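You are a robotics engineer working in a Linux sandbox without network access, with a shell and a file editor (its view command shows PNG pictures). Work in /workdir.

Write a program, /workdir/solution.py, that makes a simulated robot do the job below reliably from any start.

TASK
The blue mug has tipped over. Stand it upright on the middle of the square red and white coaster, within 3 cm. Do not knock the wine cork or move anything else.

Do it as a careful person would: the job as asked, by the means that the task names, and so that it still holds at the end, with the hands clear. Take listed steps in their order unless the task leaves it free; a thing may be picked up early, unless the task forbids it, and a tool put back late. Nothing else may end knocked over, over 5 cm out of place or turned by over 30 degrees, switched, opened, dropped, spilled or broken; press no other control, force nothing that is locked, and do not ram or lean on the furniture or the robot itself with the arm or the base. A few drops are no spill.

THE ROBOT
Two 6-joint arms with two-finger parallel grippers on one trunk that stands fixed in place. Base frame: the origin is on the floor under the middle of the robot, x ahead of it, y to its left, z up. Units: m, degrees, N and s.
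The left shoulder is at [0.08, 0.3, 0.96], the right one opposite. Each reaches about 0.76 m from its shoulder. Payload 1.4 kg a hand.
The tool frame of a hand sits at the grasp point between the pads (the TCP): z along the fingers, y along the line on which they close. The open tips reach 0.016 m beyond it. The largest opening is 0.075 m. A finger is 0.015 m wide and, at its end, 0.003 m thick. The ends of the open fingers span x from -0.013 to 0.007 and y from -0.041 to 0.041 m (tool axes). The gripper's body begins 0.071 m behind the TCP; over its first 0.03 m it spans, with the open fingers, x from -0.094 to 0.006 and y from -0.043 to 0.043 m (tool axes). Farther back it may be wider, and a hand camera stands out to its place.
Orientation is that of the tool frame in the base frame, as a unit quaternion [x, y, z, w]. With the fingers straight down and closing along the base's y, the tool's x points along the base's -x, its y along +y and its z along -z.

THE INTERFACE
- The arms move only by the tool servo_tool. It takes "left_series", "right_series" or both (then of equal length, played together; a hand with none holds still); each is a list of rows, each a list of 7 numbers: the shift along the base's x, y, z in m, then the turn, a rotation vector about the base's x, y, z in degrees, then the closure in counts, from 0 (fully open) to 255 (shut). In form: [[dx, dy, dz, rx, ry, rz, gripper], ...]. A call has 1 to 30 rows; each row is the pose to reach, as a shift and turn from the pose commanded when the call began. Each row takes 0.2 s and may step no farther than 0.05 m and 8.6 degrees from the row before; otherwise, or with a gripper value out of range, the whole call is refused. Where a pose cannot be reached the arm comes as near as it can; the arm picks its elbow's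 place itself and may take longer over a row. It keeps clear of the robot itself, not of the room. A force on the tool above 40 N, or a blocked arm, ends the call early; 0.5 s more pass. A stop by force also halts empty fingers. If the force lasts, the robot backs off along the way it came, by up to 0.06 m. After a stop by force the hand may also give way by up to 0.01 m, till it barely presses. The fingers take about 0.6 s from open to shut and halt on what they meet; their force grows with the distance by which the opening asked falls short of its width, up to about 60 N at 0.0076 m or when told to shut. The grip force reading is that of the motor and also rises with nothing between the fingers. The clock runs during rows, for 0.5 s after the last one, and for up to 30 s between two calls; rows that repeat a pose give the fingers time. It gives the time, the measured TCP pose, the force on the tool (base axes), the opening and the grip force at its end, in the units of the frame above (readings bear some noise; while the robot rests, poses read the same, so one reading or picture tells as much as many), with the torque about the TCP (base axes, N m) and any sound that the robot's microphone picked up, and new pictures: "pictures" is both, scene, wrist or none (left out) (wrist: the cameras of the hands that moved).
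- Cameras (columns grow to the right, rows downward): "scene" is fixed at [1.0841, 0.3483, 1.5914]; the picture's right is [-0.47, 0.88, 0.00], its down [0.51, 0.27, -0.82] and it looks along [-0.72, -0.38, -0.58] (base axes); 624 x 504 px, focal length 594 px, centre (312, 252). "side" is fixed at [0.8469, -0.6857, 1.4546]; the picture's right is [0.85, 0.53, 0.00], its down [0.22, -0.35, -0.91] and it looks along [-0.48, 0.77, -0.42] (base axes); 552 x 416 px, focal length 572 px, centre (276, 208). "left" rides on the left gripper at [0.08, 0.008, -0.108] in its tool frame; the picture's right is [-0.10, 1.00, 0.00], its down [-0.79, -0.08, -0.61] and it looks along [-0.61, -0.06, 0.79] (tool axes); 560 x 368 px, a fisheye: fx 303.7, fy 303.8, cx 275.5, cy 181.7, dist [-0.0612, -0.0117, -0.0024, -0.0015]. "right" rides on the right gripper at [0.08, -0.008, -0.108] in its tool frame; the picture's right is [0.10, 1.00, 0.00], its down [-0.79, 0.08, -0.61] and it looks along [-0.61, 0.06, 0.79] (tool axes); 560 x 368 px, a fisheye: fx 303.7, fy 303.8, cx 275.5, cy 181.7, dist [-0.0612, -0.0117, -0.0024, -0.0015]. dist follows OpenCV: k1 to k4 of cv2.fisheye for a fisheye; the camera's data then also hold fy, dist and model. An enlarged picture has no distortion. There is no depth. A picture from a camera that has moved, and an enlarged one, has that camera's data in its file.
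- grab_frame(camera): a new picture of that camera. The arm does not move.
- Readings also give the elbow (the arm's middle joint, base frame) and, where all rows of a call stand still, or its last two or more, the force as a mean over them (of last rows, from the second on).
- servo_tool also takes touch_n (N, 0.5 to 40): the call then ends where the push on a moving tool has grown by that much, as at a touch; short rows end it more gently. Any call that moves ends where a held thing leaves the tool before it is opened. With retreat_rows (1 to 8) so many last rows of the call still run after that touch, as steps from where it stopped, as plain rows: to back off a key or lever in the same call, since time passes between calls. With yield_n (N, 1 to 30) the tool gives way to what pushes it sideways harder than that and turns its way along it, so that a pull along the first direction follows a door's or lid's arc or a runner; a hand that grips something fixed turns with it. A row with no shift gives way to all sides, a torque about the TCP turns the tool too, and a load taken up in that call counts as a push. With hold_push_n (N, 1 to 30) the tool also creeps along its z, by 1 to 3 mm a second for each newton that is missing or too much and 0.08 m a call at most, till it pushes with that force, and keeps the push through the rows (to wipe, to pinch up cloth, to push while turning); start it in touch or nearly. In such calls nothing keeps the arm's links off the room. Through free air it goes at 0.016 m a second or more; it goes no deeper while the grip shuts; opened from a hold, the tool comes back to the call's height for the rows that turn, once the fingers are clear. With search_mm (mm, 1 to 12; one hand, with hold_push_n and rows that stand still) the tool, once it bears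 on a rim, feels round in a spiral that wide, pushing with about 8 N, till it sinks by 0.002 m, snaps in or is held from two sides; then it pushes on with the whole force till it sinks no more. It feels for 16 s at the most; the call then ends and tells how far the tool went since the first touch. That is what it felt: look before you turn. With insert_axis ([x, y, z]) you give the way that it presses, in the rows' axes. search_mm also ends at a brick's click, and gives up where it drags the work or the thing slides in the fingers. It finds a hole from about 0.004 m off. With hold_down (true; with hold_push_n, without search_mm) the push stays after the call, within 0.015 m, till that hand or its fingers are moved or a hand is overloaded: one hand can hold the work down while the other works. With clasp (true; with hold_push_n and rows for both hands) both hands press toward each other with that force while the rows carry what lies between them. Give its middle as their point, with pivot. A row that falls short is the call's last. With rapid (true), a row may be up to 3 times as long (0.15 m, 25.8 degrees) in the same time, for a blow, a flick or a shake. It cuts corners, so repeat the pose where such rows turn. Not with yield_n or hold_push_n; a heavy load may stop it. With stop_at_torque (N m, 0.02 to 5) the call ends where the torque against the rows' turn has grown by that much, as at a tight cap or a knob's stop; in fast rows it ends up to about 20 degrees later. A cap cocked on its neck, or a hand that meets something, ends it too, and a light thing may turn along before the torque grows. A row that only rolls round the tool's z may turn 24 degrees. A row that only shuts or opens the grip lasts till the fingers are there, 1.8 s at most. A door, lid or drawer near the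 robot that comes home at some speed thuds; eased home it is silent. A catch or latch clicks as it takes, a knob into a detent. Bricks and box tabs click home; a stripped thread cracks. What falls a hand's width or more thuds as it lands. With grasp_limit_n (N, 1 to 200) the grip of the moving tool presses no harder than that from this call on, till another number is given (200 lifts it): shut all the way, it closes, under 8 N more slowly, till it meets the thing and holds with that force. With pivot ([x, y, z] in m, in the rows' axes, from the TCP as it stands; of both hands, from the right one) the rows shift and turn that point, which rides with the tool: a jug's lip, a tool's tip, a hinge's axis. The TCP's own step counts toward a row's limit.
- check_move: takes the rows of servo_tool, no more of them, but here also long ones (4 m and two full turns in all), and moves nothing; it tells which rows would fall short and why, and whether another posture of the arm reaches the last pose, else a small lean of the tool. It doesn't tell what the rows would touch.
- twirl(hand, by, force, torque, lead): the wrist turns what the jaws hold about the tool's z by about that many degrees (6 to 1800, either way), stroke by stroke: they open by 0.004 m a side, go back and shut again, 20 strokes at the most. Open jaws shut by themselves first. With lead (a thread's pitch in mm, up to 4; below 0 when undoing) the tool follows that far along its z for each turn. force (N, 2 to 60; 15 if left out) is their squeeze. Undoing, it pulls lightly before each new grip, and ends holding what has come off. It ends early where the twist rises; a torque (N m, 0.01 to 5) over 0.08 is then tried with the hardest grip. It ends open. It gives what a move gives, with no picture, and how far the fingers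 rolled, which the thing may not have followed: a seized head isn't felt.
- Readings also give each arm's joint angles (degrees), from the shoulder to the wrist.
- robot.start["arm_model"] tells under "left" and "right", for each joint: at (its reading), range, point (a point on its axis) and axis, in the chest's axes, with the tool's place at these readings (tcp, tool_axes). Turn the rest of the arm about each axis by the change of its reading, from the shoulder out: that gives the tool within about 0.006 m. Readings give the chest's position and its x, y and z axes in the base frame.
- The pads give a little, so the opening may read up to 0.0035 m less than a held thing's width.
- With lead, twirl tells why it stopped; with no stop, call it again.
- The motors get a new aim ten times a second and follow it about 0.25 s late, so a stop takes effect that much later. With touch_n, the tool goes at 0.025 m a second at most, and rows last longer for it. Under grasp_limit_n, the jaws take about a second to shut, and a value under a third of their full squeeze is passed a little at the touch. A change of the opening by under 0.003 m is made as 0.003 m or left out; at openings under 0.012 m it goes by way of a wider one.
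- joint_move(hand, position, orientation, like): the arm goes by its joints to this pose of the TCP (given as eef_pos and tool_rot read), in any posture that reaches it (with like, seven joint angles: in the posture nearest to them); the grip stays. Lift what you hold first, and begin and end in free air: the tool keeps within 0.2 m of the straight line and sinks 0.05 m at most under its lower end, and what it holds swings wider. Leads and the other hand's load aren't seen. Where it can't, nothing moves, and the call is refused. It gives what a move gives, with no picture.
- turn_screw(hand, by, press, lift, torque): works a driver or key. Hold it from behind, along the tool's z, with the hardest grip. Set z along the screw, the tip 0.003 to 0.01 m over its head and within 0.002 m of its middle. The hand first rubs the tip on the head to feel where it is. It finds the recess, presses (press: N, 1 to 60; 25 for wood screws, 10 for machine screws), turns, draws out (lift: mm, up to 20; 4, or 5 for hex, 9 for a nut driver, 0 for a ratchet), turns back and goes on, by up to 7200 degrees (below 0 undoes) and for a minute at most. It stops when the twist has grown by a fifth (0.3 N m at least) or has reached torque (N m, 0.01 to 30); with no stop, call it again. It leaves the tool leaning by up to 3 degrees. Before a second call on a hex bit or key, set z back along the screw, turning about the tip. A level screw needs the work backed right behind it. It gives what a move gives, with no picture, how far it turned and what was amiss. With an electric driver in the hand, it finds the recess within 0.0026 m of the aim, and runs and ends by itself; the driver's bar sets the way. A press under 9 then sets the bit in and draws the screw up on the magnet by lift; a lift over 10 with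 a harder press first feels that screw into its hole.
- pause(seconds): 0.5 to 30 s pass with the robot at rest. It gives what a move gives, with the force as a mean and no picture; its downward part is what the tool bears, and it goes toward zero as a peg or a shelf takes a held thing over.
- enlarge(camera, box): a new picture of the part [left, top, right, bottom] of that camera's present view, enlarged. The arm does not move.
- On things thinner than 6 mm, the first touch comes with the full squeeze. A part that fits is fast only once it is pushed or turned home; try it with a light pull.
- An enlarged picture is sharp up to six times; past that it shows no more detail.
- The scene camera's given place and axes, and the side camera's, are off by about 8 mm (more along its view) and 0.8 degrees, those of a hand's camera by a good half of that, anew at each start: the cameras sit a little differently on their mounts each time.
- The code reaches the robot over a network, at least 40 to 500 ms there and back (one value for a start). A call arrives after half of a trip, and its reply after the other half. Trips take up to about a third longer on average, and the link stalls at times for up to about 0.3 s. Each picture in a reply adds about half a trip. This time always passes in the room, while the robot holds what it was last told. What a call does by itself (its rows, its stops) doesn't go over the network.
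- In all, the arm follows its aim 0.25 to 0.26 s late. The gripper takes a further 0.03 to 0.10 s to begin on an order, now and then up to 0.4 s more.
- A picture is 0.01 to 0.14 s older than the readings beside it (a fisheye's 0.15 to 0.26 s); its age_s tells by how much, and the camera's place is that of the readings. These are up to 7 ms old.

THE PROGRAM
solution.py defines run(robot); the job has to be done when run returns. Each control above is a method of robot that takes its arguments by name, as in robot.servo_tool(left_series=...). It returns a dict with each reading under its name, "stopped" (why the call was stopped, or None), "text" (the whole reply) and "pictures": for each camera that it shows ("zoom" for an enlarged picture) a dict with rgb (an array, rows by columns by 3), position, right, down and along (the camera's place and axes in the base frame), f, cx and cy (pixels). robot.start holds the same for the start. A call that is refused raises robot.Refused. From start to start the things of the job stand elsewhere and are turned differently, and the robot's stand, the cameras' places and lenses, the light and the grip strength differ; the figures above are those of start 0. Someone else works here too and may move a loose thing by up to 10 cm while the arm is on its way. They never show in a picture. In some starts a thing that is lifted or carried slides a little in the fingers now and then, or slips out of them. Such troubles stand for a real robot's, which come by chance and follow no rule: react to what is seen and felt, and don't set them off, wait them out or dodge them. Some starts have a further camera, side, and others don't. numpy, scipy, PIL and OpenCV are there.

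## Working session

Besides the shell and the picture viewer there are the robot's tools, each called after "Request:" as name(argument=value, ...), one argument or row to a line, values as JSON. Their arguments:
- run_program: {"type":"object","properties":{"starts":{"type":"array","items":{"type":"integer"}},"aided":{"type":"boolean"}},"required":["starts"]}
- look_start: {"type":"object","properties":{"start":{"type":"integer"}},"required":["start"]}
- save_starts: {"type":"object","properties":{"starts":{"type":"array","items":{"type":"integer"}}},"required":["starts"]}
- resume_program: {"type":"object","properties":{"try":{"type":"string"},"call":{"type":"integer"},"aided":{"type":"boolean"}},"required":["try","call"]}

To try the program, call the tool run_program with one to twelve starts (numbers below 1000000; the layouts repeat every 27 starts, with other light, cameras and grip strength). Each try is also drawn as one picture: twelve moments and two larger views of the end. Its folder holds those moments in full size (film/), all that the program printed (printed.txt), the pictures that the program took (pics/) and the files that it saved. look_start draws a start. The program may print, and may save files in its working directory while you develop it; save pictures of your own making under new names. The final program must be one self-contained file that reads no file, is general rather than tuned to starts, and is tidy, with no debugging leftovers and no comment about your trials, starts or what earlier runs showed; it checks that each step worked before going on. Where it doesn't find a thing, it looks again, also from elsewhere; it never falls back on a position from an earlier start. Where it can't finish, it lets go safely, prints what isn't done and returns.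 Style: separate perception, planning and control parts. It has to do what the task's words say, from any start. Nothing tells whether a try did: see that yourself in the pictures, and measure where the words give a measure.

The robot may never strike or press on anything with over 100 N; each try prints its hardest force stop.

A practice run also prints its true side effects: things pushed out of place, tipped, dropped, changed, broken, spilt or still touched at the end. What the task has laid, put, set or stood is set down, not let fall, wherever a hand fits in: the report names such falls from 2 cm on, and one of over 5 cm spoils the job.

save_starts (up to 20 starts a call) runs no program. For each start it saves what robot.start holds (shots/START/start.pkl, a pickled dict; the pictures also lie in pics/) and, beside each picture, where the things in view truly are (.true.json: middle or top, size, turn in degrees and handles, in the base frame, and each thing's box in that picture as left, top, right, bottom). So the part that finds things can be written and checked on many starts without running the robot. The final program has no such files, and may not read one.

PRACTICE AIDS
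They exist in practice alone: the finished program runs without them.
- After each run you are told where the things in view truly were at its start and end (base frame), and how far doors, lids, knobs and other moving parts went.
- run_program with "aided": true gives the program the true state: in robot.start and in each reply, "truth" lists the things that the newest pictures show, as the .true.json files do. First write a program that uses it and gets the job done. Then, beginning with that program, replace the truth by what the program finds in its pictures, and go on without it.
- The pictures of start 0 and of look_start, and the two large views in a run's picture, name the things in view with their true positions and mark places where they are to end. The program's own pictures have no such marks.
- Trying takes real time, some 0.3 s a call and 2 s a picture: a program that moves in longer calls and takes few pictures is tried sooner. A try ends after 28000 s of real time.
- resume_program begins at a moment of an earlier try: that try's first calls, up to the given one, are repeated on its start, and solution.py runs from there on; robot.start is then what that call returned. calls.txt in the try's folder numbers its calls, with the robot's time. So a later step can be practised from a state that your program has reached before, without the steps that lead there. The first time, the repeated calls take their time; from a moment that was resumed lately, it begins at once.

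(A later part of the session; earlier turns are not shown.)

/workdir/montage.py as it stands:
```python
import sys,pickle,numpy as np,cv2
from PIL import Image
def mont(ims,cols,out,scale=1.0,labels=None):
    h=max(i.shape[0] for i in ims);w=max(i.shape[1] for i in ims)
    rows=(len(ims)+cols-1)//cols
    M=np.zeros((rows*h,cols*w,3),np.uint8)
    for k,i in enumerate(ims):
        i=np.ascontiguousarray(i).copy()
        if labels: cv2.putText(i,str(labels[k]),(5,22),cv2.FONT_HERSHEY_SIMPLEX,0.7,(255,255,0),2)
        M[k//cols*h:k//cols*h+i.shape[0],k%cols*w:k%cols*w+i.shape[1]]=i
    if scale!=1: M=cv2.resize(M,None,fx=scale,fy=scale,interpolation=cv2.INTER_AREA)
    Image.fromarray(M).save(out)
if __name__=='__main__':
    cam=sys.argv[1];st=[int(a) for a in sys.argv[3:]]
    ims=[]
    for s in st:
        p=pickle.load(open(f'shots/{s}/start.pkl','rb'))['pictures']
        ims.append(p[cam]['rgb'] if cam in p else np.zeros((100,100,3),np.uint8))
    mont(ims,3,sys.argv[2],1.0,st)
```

View /workdir/v/a.png

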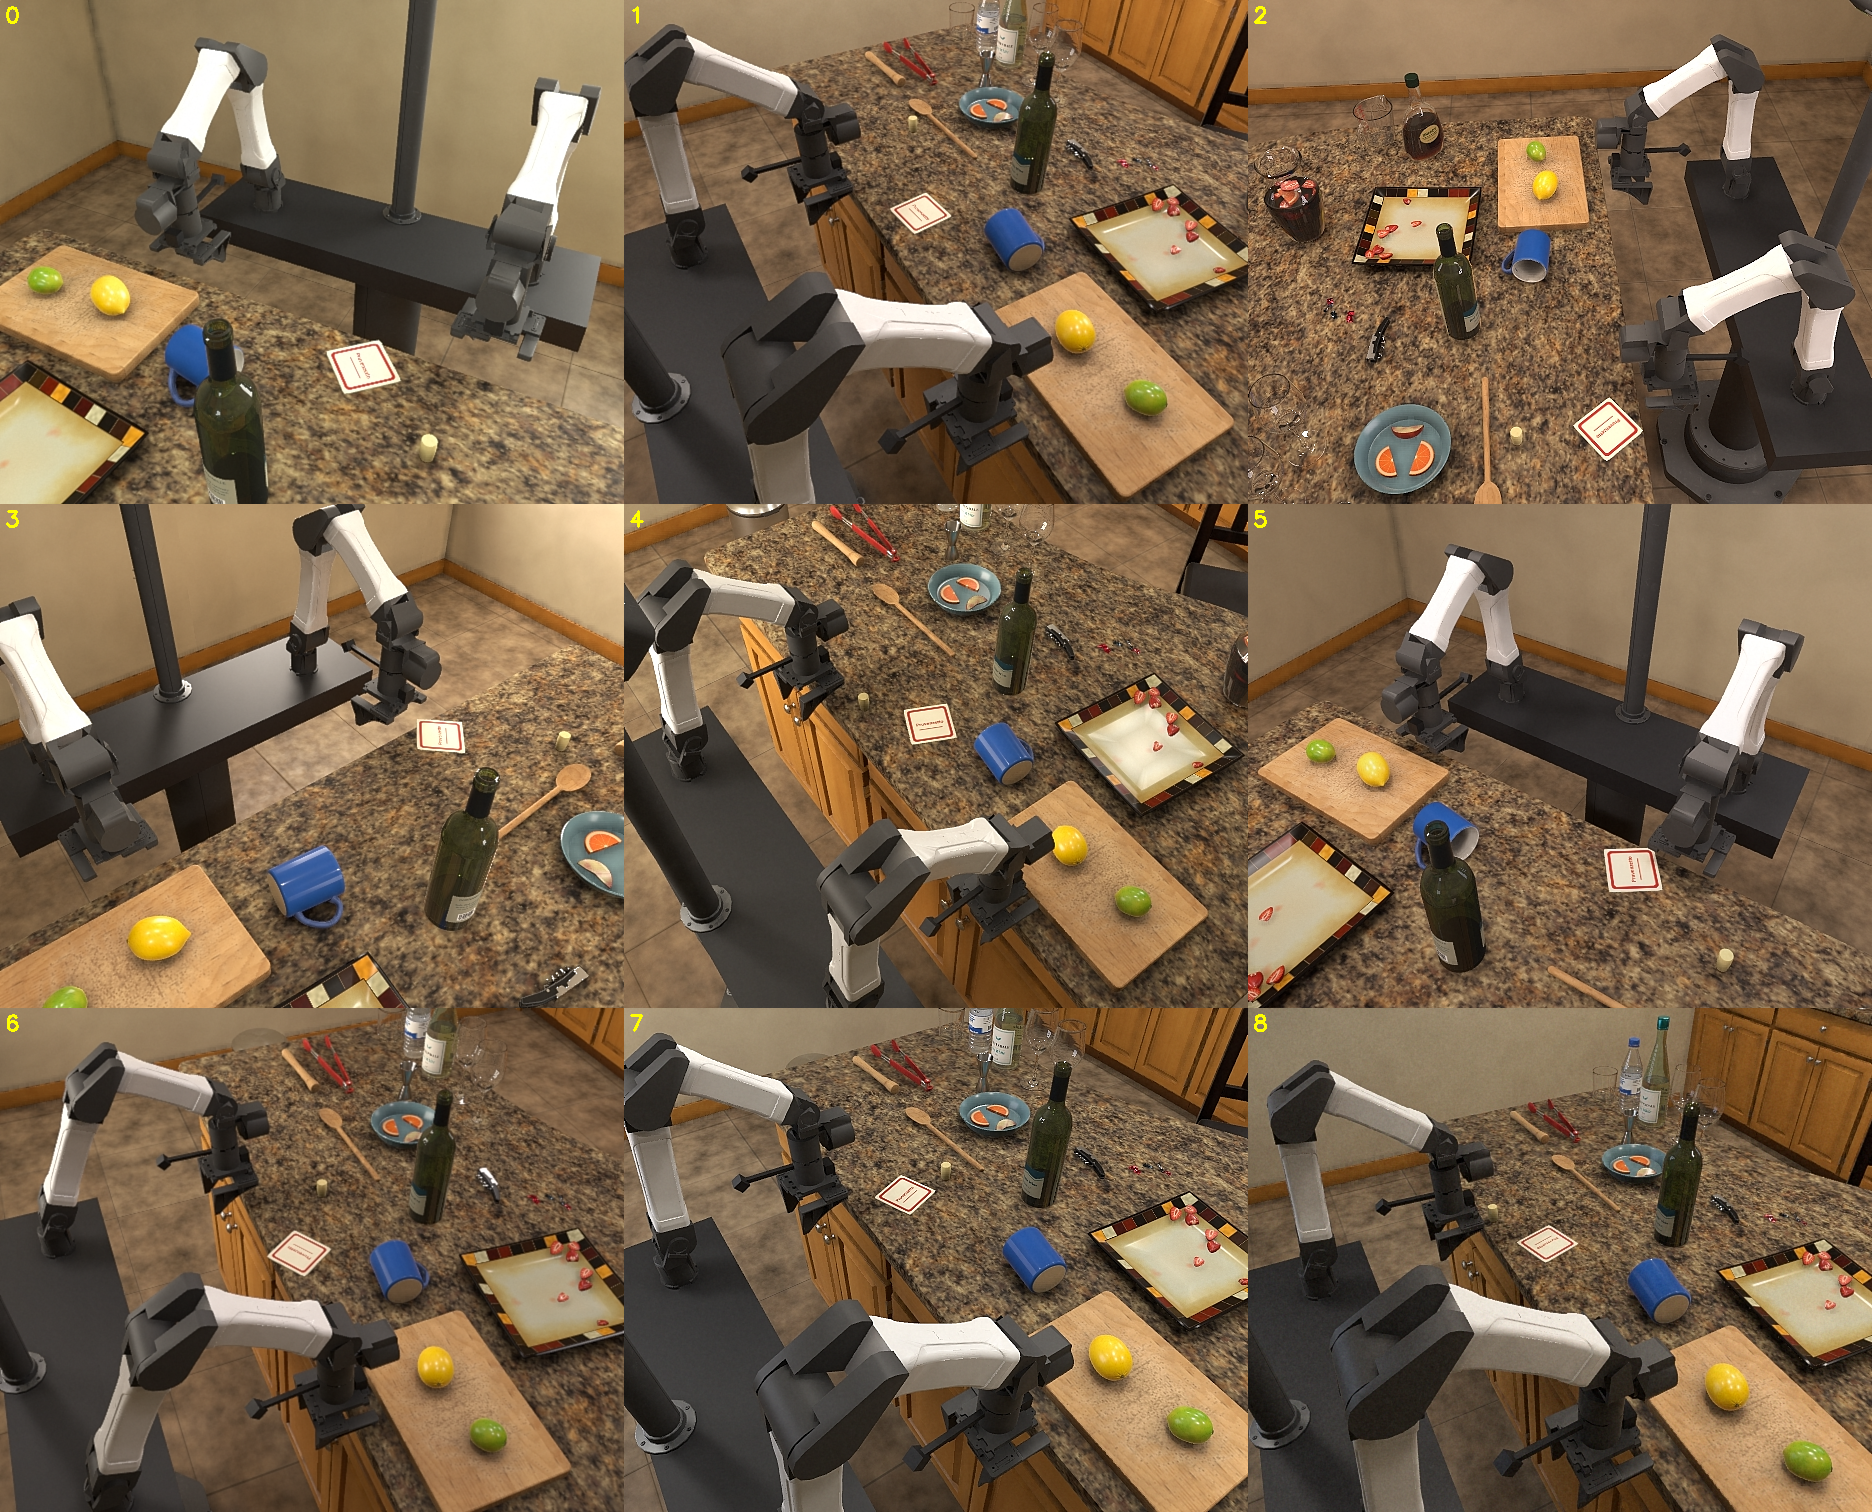

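View /workdir/v/b.png

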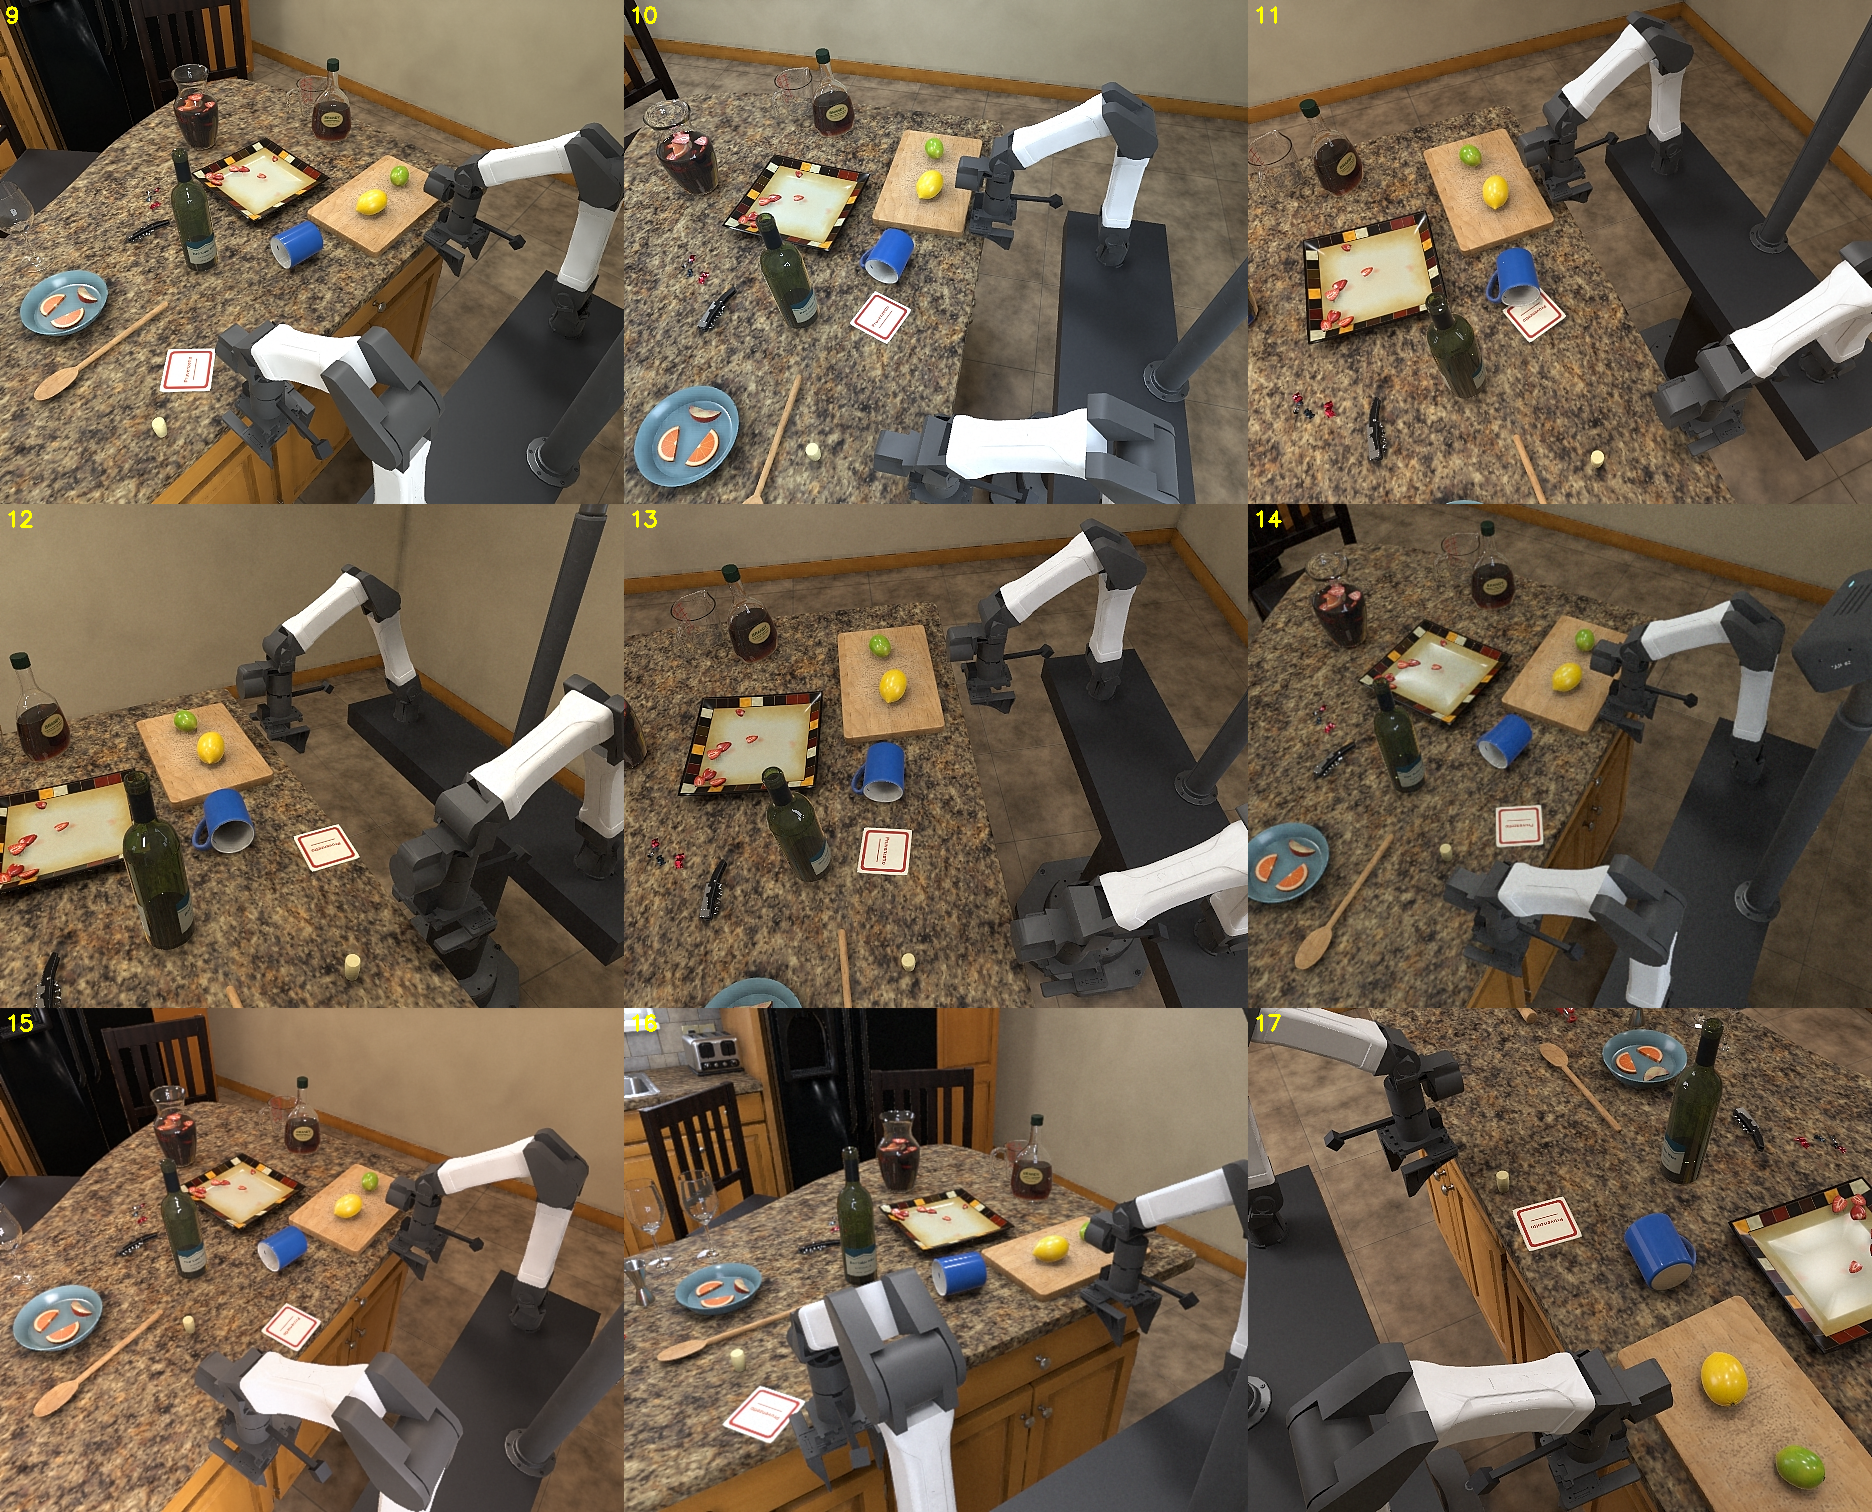

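Request:
save_starts(
  starts=[20,21,22,23,24,25,26,27,28,29,30,31,32,33,34,35,36,37,38,39],
)

```text
shots/20: start.pkl, pics/000_scene.true.json, pics/000_right.true.json, pics/000_left.true.json, pics/000_side.true.json
shots/21: start.pkl, pics/000_scene.true.json, pics/000_right.true.json, pics/000_left.true.json, pics/000_side.true.json
shots/22: start.pkl, pics/000_scene.true.json, pics/000_right.true.json, pics/000_left.true.json, pics/000_side.true.json
shots/23: start.pkl, pics/000_scene.true.json, pics/000_right.true.json, pics/000_left.true.json, pics/000_side.true.json
shots/24: start.pkl, pics/000_scene.true.json, pics/000_right.true.json, pics/000_left.true.json, pics/000_side.true.json
shots/25: start.pkl, pics/000_scene.true.json, pics/000_right.true.json, pics/000_left.true.json, pics/000_side.true.json
shots/26: start.pkl, pics/000_scene.true.json, pics/000_right.true.json, pics/000_left.true.json, pics/000_side.true.json
shots/27: start.pkl, pics/000_scene.true.json, pics/000_right.true.json, pics/000_left.true.json, pics/000_side.true.json
shots/28: start.pkl, pics/000_scene.true.json, pics/000_right.true.json, pics/000_left.true.json, pics/000_side.true.json
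shots/29: start.pkl, pics/000_scene.true.json, pics/000_right.true.json, pics/000_left.true.json, pics/000_side.true.json
shots/30: start.pkl, pics/000_scene.true.json, pics/000_right.true.json, pics/000_left.true.json, pics/000_side.true.json
shots/31: start.pkl, pics/000_scene.true.json, pics/000_right.true.json, pics/000_left.true.json, pics/000_side.true.json
shots/32: start.pkl, pics/000_scene.true.json, pics/000_right.true.json, pics/000_left.true.json, pics/000_side.true.json
shots/33: start.pkl, pics/000_scene.true.json, pics/000_right.true.json, pics/000_left.true.json, pics/000_side.true.json
shots/34: start.pkl, pics/000_scene.true.json, pics/000_right.true.json, pics/000_left.true.json, pics/000_side.true.json
shots/35: start.pkl, pics/000_scene.true.json, pics/000_right.true.json, pics/000_left.true.json, pics/000_side.true.json
shots/36: start.pkl, pics/000_scene.true.json, pics/000_right.true.json, pics/000_left.true.json, pics/000_side.true.json
shots/37: start.pkl, pics/000_scene.true.json, pics/000_right.true.json, pics/000_left.true.json, pics/000_side.true.json
shots/38: start.pkl, pics/000_scene.true.json, pics/000_right.true.json, pics/000_left.true.json, pics/000_side.true.json
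shots/39: start.pkl, pics/000_scene.true.json, pics/000_right.true.json, pics/000_left.true.json, pics/000_side.true.json
```

```bash
cd /workdir; python3 montage.py scene v/a.png 18 19 20 21 22 23 24 25 26;python3 montage.py side v/b.png 1 2 3 4 5 6 7 8 9 10 11 12
python3 - <<'E'
import json,pickle,glob
for s in range(20,40):
    T={}
    for f in glob.glob(f'shots/{s}/pics/*.true.json'):
        for t in json.load(open(f))['things']: T[t['name']]=t
    st=pickle.load(open(f'shots/{s}/start.pkl','rb'))
    print(s,list(st['pictures']),st['chest position'],st['left_eef_pos'],st['right_eef_pos'],st['pictures']['scene']['position'])
    for n,t in T.items():
        if n not in('mug','coaster','wine cork'): continue
        print('    ',n,t['centre'],t.get('size'),t.get('yaw'),t.get('tilt'),t.get('foot_top_z'),t.get('handles',''))
E
```

```text
20 ['scene', 'right', 'left', 'side'] [-0.0001, 0.0, 0.96] [0.3063, 0.3009, 0.8843] [0.3057, -0.2987, 0.8839] [ 0.6086 -0.5563  1.7873]
     mug [0.618, -0.143, 0.931] [0.116, 0.078, 0.095] -8.0 89 [0.869, 0.992] [[0.667, -0.142, 0.907]]
     coaster [0.564, 0.029, 0.901] [0.094, 0.094, 0.002] -32.0 0 [0.9, 0.902] 
     wine cork [0.643, 0.169, 0.919] [0.022, 0.022, 0.038] 152.0 0 [0.9, 0.938] 
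21 ['scene', 'right', 'left', 'side'] [0.0001, -0.0001, 0.9598] [0.3072, 0.298, 0.8849] [0.3067, -0.3003, 0.8846] [ 1.0131 -0.124   1.7841]
     mug [0.618, -0.143, 0.931] [0.116, 0.078, 0.095] -8.0 89 [0.869, 0.992] [[0.667, -0.142, 0.907]]
     coaster [0.5, 0.09, 0.901] [0.094, 0.094, 0.002] 35.0 0 [0.9, 0.902] 
     wine cork [0.474, 0.259, 0.919] [0.022, 0.022, 0.038] -36.0 0 [0.9, 0.938] 
22 ['scene', 'right', 'left', 'side'] [-0.0001, -0.0001, 0.9601] [0.305, 0.3023, 0.8853] [0.3066, -0.3001, 0.8844] [-0.0599  0.6033  2.036 ]
     mug [0.618, -0.043, 0.931] [0.116, 0.078, 0.095] -8.0 89 [0.869, 0.992] [[0.667, -0.042, 0.907]]
     coaster [0.45, 0.139, 0.901] [0.094, 0.094, 0.002] 5.0 0 [0.9, 0.902] 
     wine cork [0.559, 0.268, 0.919] [0.022, 0.022, 0.038] -143.0 0 [0.9, 0.938] 
23 ['scene', 'right', 'left', 'side'] [0.0001, -0.0001, 0.9602] [0.3972, 0.2996, 0.8856] [0.3974, -0.303, 0.8842] [ 0.0984 -0.5193  1.6494]
     mug [0.668, -0.093, 0.931] [0.116, 0.078, 0.095] -8.0 89 [0.869, 0.992] [[0.717, -0.092, 0.907]]
     coaster [0.538, 0.097, 0.901] [0.094, 0.094, 0.002] 101.0 0 [0.9, 0.902] 
     wine cork [0.679, 0.151, 0.919] [0.022, 0.022, 0.038] -28.0 0 [0.9, 0.938] 
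24 ['scene', 'right', 'left', 'side'] [0.0001, -0.0002, 0.9598] [0.3072, 0.2998, 0.8848] [0.3064, -0.3006, 0.8843] [ 0.0809 -0.5266  1.683 ]
     mug [0.618, -0.143, 0.931] [0.116, 0.078, 0.095] -8.0 89 [0.869, 0.992] [[0.667, -0.142, 0.907]]
     coaster [0.526, 0.146, 0.901] [0.094, 0.094, 0.002] 24.0 0 [0.9, 0.902] 
     wine cork [0.63, 0.167, 0.919] [0.022, 0.022, 0.038] -9.0 0 [0.9, 0.938] 
25 ['scene', 'right', 'left', 'side'] [0.0001, 0.0001, 0.9601] [0.3027, 0.3, 0.8927] [0.3062, -0.3002, 0.8844] [0.7249 0.5139 1.7616]
     mug [0.618, -0.093, 0.931] [0.116, 0.078, 0.095] -8.0 89 [0.869, 0.992] [[0.667, -0.092, 0.907]]
     coaster [0.482, 0.105, 0.901] [0.094, 0.094, 0.002] -73.0 0 [0.9, 0.902] 
     wine cork [0.431, 0.226, 0.919] [0.022, 0.022, 0.038] -157.0 0 [0.9, 0.938] 
26 ['scene', 'right', 'left', 'side'] [-0.0, -0.0002, 0.96] [0.3065, 0.301, 0.885] [0.3059, -0.2985, 0.8845] [ 0.0021 -0.822   1.8811]
     mug [0.618, -0.093, 0.931] [0.116, 0.078, 0.095] -8.0 89 [0.869, 0.992] [[0.667, -0.092, 0.907]]
     coaster [0.486, 0.22, 0.901] [0.094, 0.094, 0.002] 47.0 0 [0.9, 0.902] 
     wine cork [0.599, 0.335, 0.919] [0.022, 0.022, 0.038] -15.0 0 [0.9, 0.938] 
27 ['scene', 'right', 'left', 'side'] [-0.0002, -0.0002, 0.9601] [0.3027, 0.3021, 0.891] [0.3093, -0.3007, 0.8848] [ 0.9892 -0.1883  1.7718]
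     mug [0.618, -0.093, 0.931] [0.116, 0.078, 0.095] -8.0 89 [0.869, 0.992] [[0.667, -0.092, 0.907]]
     coaster [0.473, 0.121, 0.901] [0.094, 0.094, 0.002] 43.0 0 [0.9, 0.902] 
     wine cork [0.588, 0.265, 0.919] [0.022, 0.022, 0.038] 58.0 0 [0.9, 0.938] 
28 ['scene', 'right', 'left', 'side'] [-0.0, -0.0, 0.9599] [0.3054, 0.3026, 0.8852] [0.3063, -0.3006, 0.8843] [0.8333 0.6988 1.6913]
     mug [0.618, -0.043, 0.931] [0.116, 0.078, 0.095] -8.0 89 [0.869, 0.992] [[0.667, -0.042, 0.907]]
     coaster [0.506, 0.151, 0.901] [0.094, 0.094, 0.002] -84.0 0 [0.9, 0.902] 
     wine cork [0.635, 0.429, 0.919] [0.022, 0.022, 0.038] 68.0 0 [0.9, 0.938] 
29 ['scene', 'right', 'left', 'side'] [-0.0, -0.0, 0.9598] [0.3077, 0.3027, 0.8846] [0.3042, -0.3021, 0.8839] [ 0.9069 -0.3458  1.8096]
     mug [0.618, -0.043, 0.931] [0.116, 0.078, 0.095] -8.0 89 [0.869, 0.992] [[0.667, -0.042, 0.907]]
     coaster [0.476, 0.375, 0.901] [0.094, 0.094, 0.002] 36.0 0 [0.9, 0.902] 
     wine cork [0.646, 0.389, 0.919] [0.022, 0.022, 0.038] 89.0 0 [0.9, 0.938] 
30 ['scene', 'right', 'left', 'side'] [0.0002, -0.0001, 0.96] [0.3066, 0.3, 0.8854] [0.308, -0.3018, 0.8844] [ 0.9863 -0.3214  1.7802]
     mug [0.618, -0.093, 0.931] [0.116, 0.078, 0.095] -8.0 89 [0.869, 0.992] [[0.667, -0.092, 0.907]]
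     coaster [0.462, 0.35, 0.901] [0.094, 0.094, 0.002] 137.0 0 [0.9, 0.902] 
     wine cork [0.63, 0.513, 0.919] [0.022, 0.022, 0.038] -48.0 0 [0.9, 0.938] 
31 ['scene', 'right', 'left', 'side'] [0.0001, 0.0, 0.9598] [0.3063, 0.298, 0.8853] [0.3056, -0.3023, 0.8844] [ 0.7335 -0.4057  1.8194]
     mug [0.568, -0.093, 0.931] [0.116, 0.078, 0.095] -8.0 89 [0.869, 0.992] [[0.617, -0.092, 0.907]]
     coaster [0.5, 0.08, 0.901] [0.094, 0.094, 0.002] -25.0 0 [0.9, 0.902] 
     wine cork [0.415, 0.194, 0.919] [0.022, 0.022, 0.038] -121.0 0 [0.9, 0.938] 
32 ['scene', 'right', 'left', 'side'] [-0.0, 0.0, 0.96] [0.3047, 0.3004, 0.8882] [0.3064, -0.2979, 0.8848] [ 1.1573 -0.0312  1.6034]
     mug [0.568, -0.093, 0.931] [0.116, 0.078, 0.095] -8.0 89 [0.869, 0.992] [[0.617, -0.092, 0.907]]
     coaster [0.418, 0.226, 0.901] [0.094, 0.094, 0.002] -145.0 0 [0.9, 0.902] 
     wine cork [0.509, 0.426, 0.919] [0.022, 0.022, 0.038] 96.0 0 [0.9, 0.938] 
33 ['scene', 'right', 'left', 'side'] [-0.0, -0.0001, 0.9599] [0.3974, 0.3026, 0.8852] [0.3947, -0.3006, 0.8843] [0.2757 0.5383 1.7351]
     mug [0.668, -0.093, 0.931] [0.116, 0.078, 0.095] -8.0 89 [0.869, 0.992] [[0.717, -0.092, 0.907]]
     coaster [0.512, 0.06, 0.901] [0.094, 0.094, 0.002] 123.0 0 [0.9, 0.902] 
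     wine cork [0.621, 0.207, 0.919] [0.022, 0.022, 0.038] 147.0 0 [0.9, 0.938] 
34 ['scene', 'right', 'left', 'side'] [-0.0001, 0.0, 0.9599] [0.3062, 0.2983, 0.8849] [0.306, -0.3001, 0.8847] [ 0.1757 -0.6111  1.6568]
     mug [0.618, -0.093, 0.931] [0.116, 0.078, 0.095] -8.0 89 [0.869, 0.992] [[0.667, -0.092, 0.907]]
     coaster [0.523, 0.229, 0.901] [0.094, 0.094, 0.002] 22.0 0 [0.9, 0.902] 
     wine cork [0.625, 0.228, 0.919] [0.022, 0.022, 0.038] -37.0 0 [0.9, 0.938] 
35 ['scene', 'right', 'left', 'side'] [-0.0001, 0.0, 0.9599] [0.3054, 0.2983, 0.8844] [0.306, -0.3, 0.8844] [ 1.1331 -0.387   1.5399]
     mug [0.618, -0.093, 0.931] [0.116, 0.078, 0.095] -8.0 89 [0.869, 0.992] [[0.667, -0.092, 0.907]]
     coaster [0.51, 0.175, 0.901] [0.094, 0.094, 0.002] -165.0 0 [0.9, 0.902] 
     wine cork [0.441, 0.307, 0.919] [0.022, 0.022, 0.038] 115.0 0 [0.9, 0.938] 
36 ['scene', 'right', 'left', 'side'] [-0.0001, -0.0, 0.9602] [0.3067, 0.3006, 0.885] [0.3057, -0.2994, 0.8843] [1.2946 0.237  1.5736]
     mug [0.618, -0.043, 0.931] [0.116, 0.078, 0.095] -8.0 89 [0.869, 0.992] [[0.667, -0.042, 0.907]]
     coaster [0.546, 0.323, 0.901] [0.094, 0.094, 0.002] -47.0 0 [0.9, 0.902] 
     wine cork [0.478, 0.433, 0.919] [0.022, 0.022, 0.038] 52.0 0 [0.9, 0.938] 
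37 ['scene', 'right', 'left', 'side'] [-0.0001, -0.0, 0.9599] [0.3069, 0.2976, 0.8846] [0.3053, -0.2983, 0.8842] [ 1.0551 -0.441   1.5555]
     mug [0.568, -0.143, 0.931] [0.116, 0.078, 0.095] -8.0 89 [0.869, 0.992] [[0.617, -0.142, 0.907]]
     coaster [0.541, -0.007, 0.901] [0.094, 0.094, 0.002] -109.0 0 [0.9, 0.902] 
     wine cork [0.578, 0.285, 0.919] [0.022, 0.022, 0.038] 34.0 0 [0.9, 0.938] 
38 ['scene', 'right', 'left', 'side'] [-0.0001, 0.0001, 0.9598] [0.3069, 0.2974, 0.884] [0.307, -0.298, 0.8842] [-0.1525  0.6097  1.977 ]
     mug [0.56, -0.087, 0.931] [0.116, 0.078, 0.095] -11.0 88 [0.868, 0.994] [[0.608, -0.088, 0.907]]
     coaster [0.538, -0.011, 0.901] [0.094, 0.094, 0.002] 16.0 1 [0.9, 0.903] 
     wine cork [0.546, 0.297, 0.919] [0.022, 0.022, 0.038] 15.0 0 [0.9, 0.938] 
39 ['scene', 'right', 'left', 'side'] [0.0001, 0.0, 0.96] [0.3933, 0.2997, 0.8907] [0.3934, -0.3028, 0.8843] [ 0.1608 -0.4785  1.7349]
     mug [0.668, -0.043, 0.931] [0.116, 0.078, 0.095] -8.0 89 [0.869, 0.992] [[0.717, -0.042, 0.907]]
     coaster [0.506, 0.069, 0.901] [0.094, 0.094, 0.002] -5.0 0 [0.9, 0.902] 
     wine cork [0.594, 0.31, 0.919] [0.022, 0.022, 0.038] 94.0 0 [0.9, 0.938] 
```

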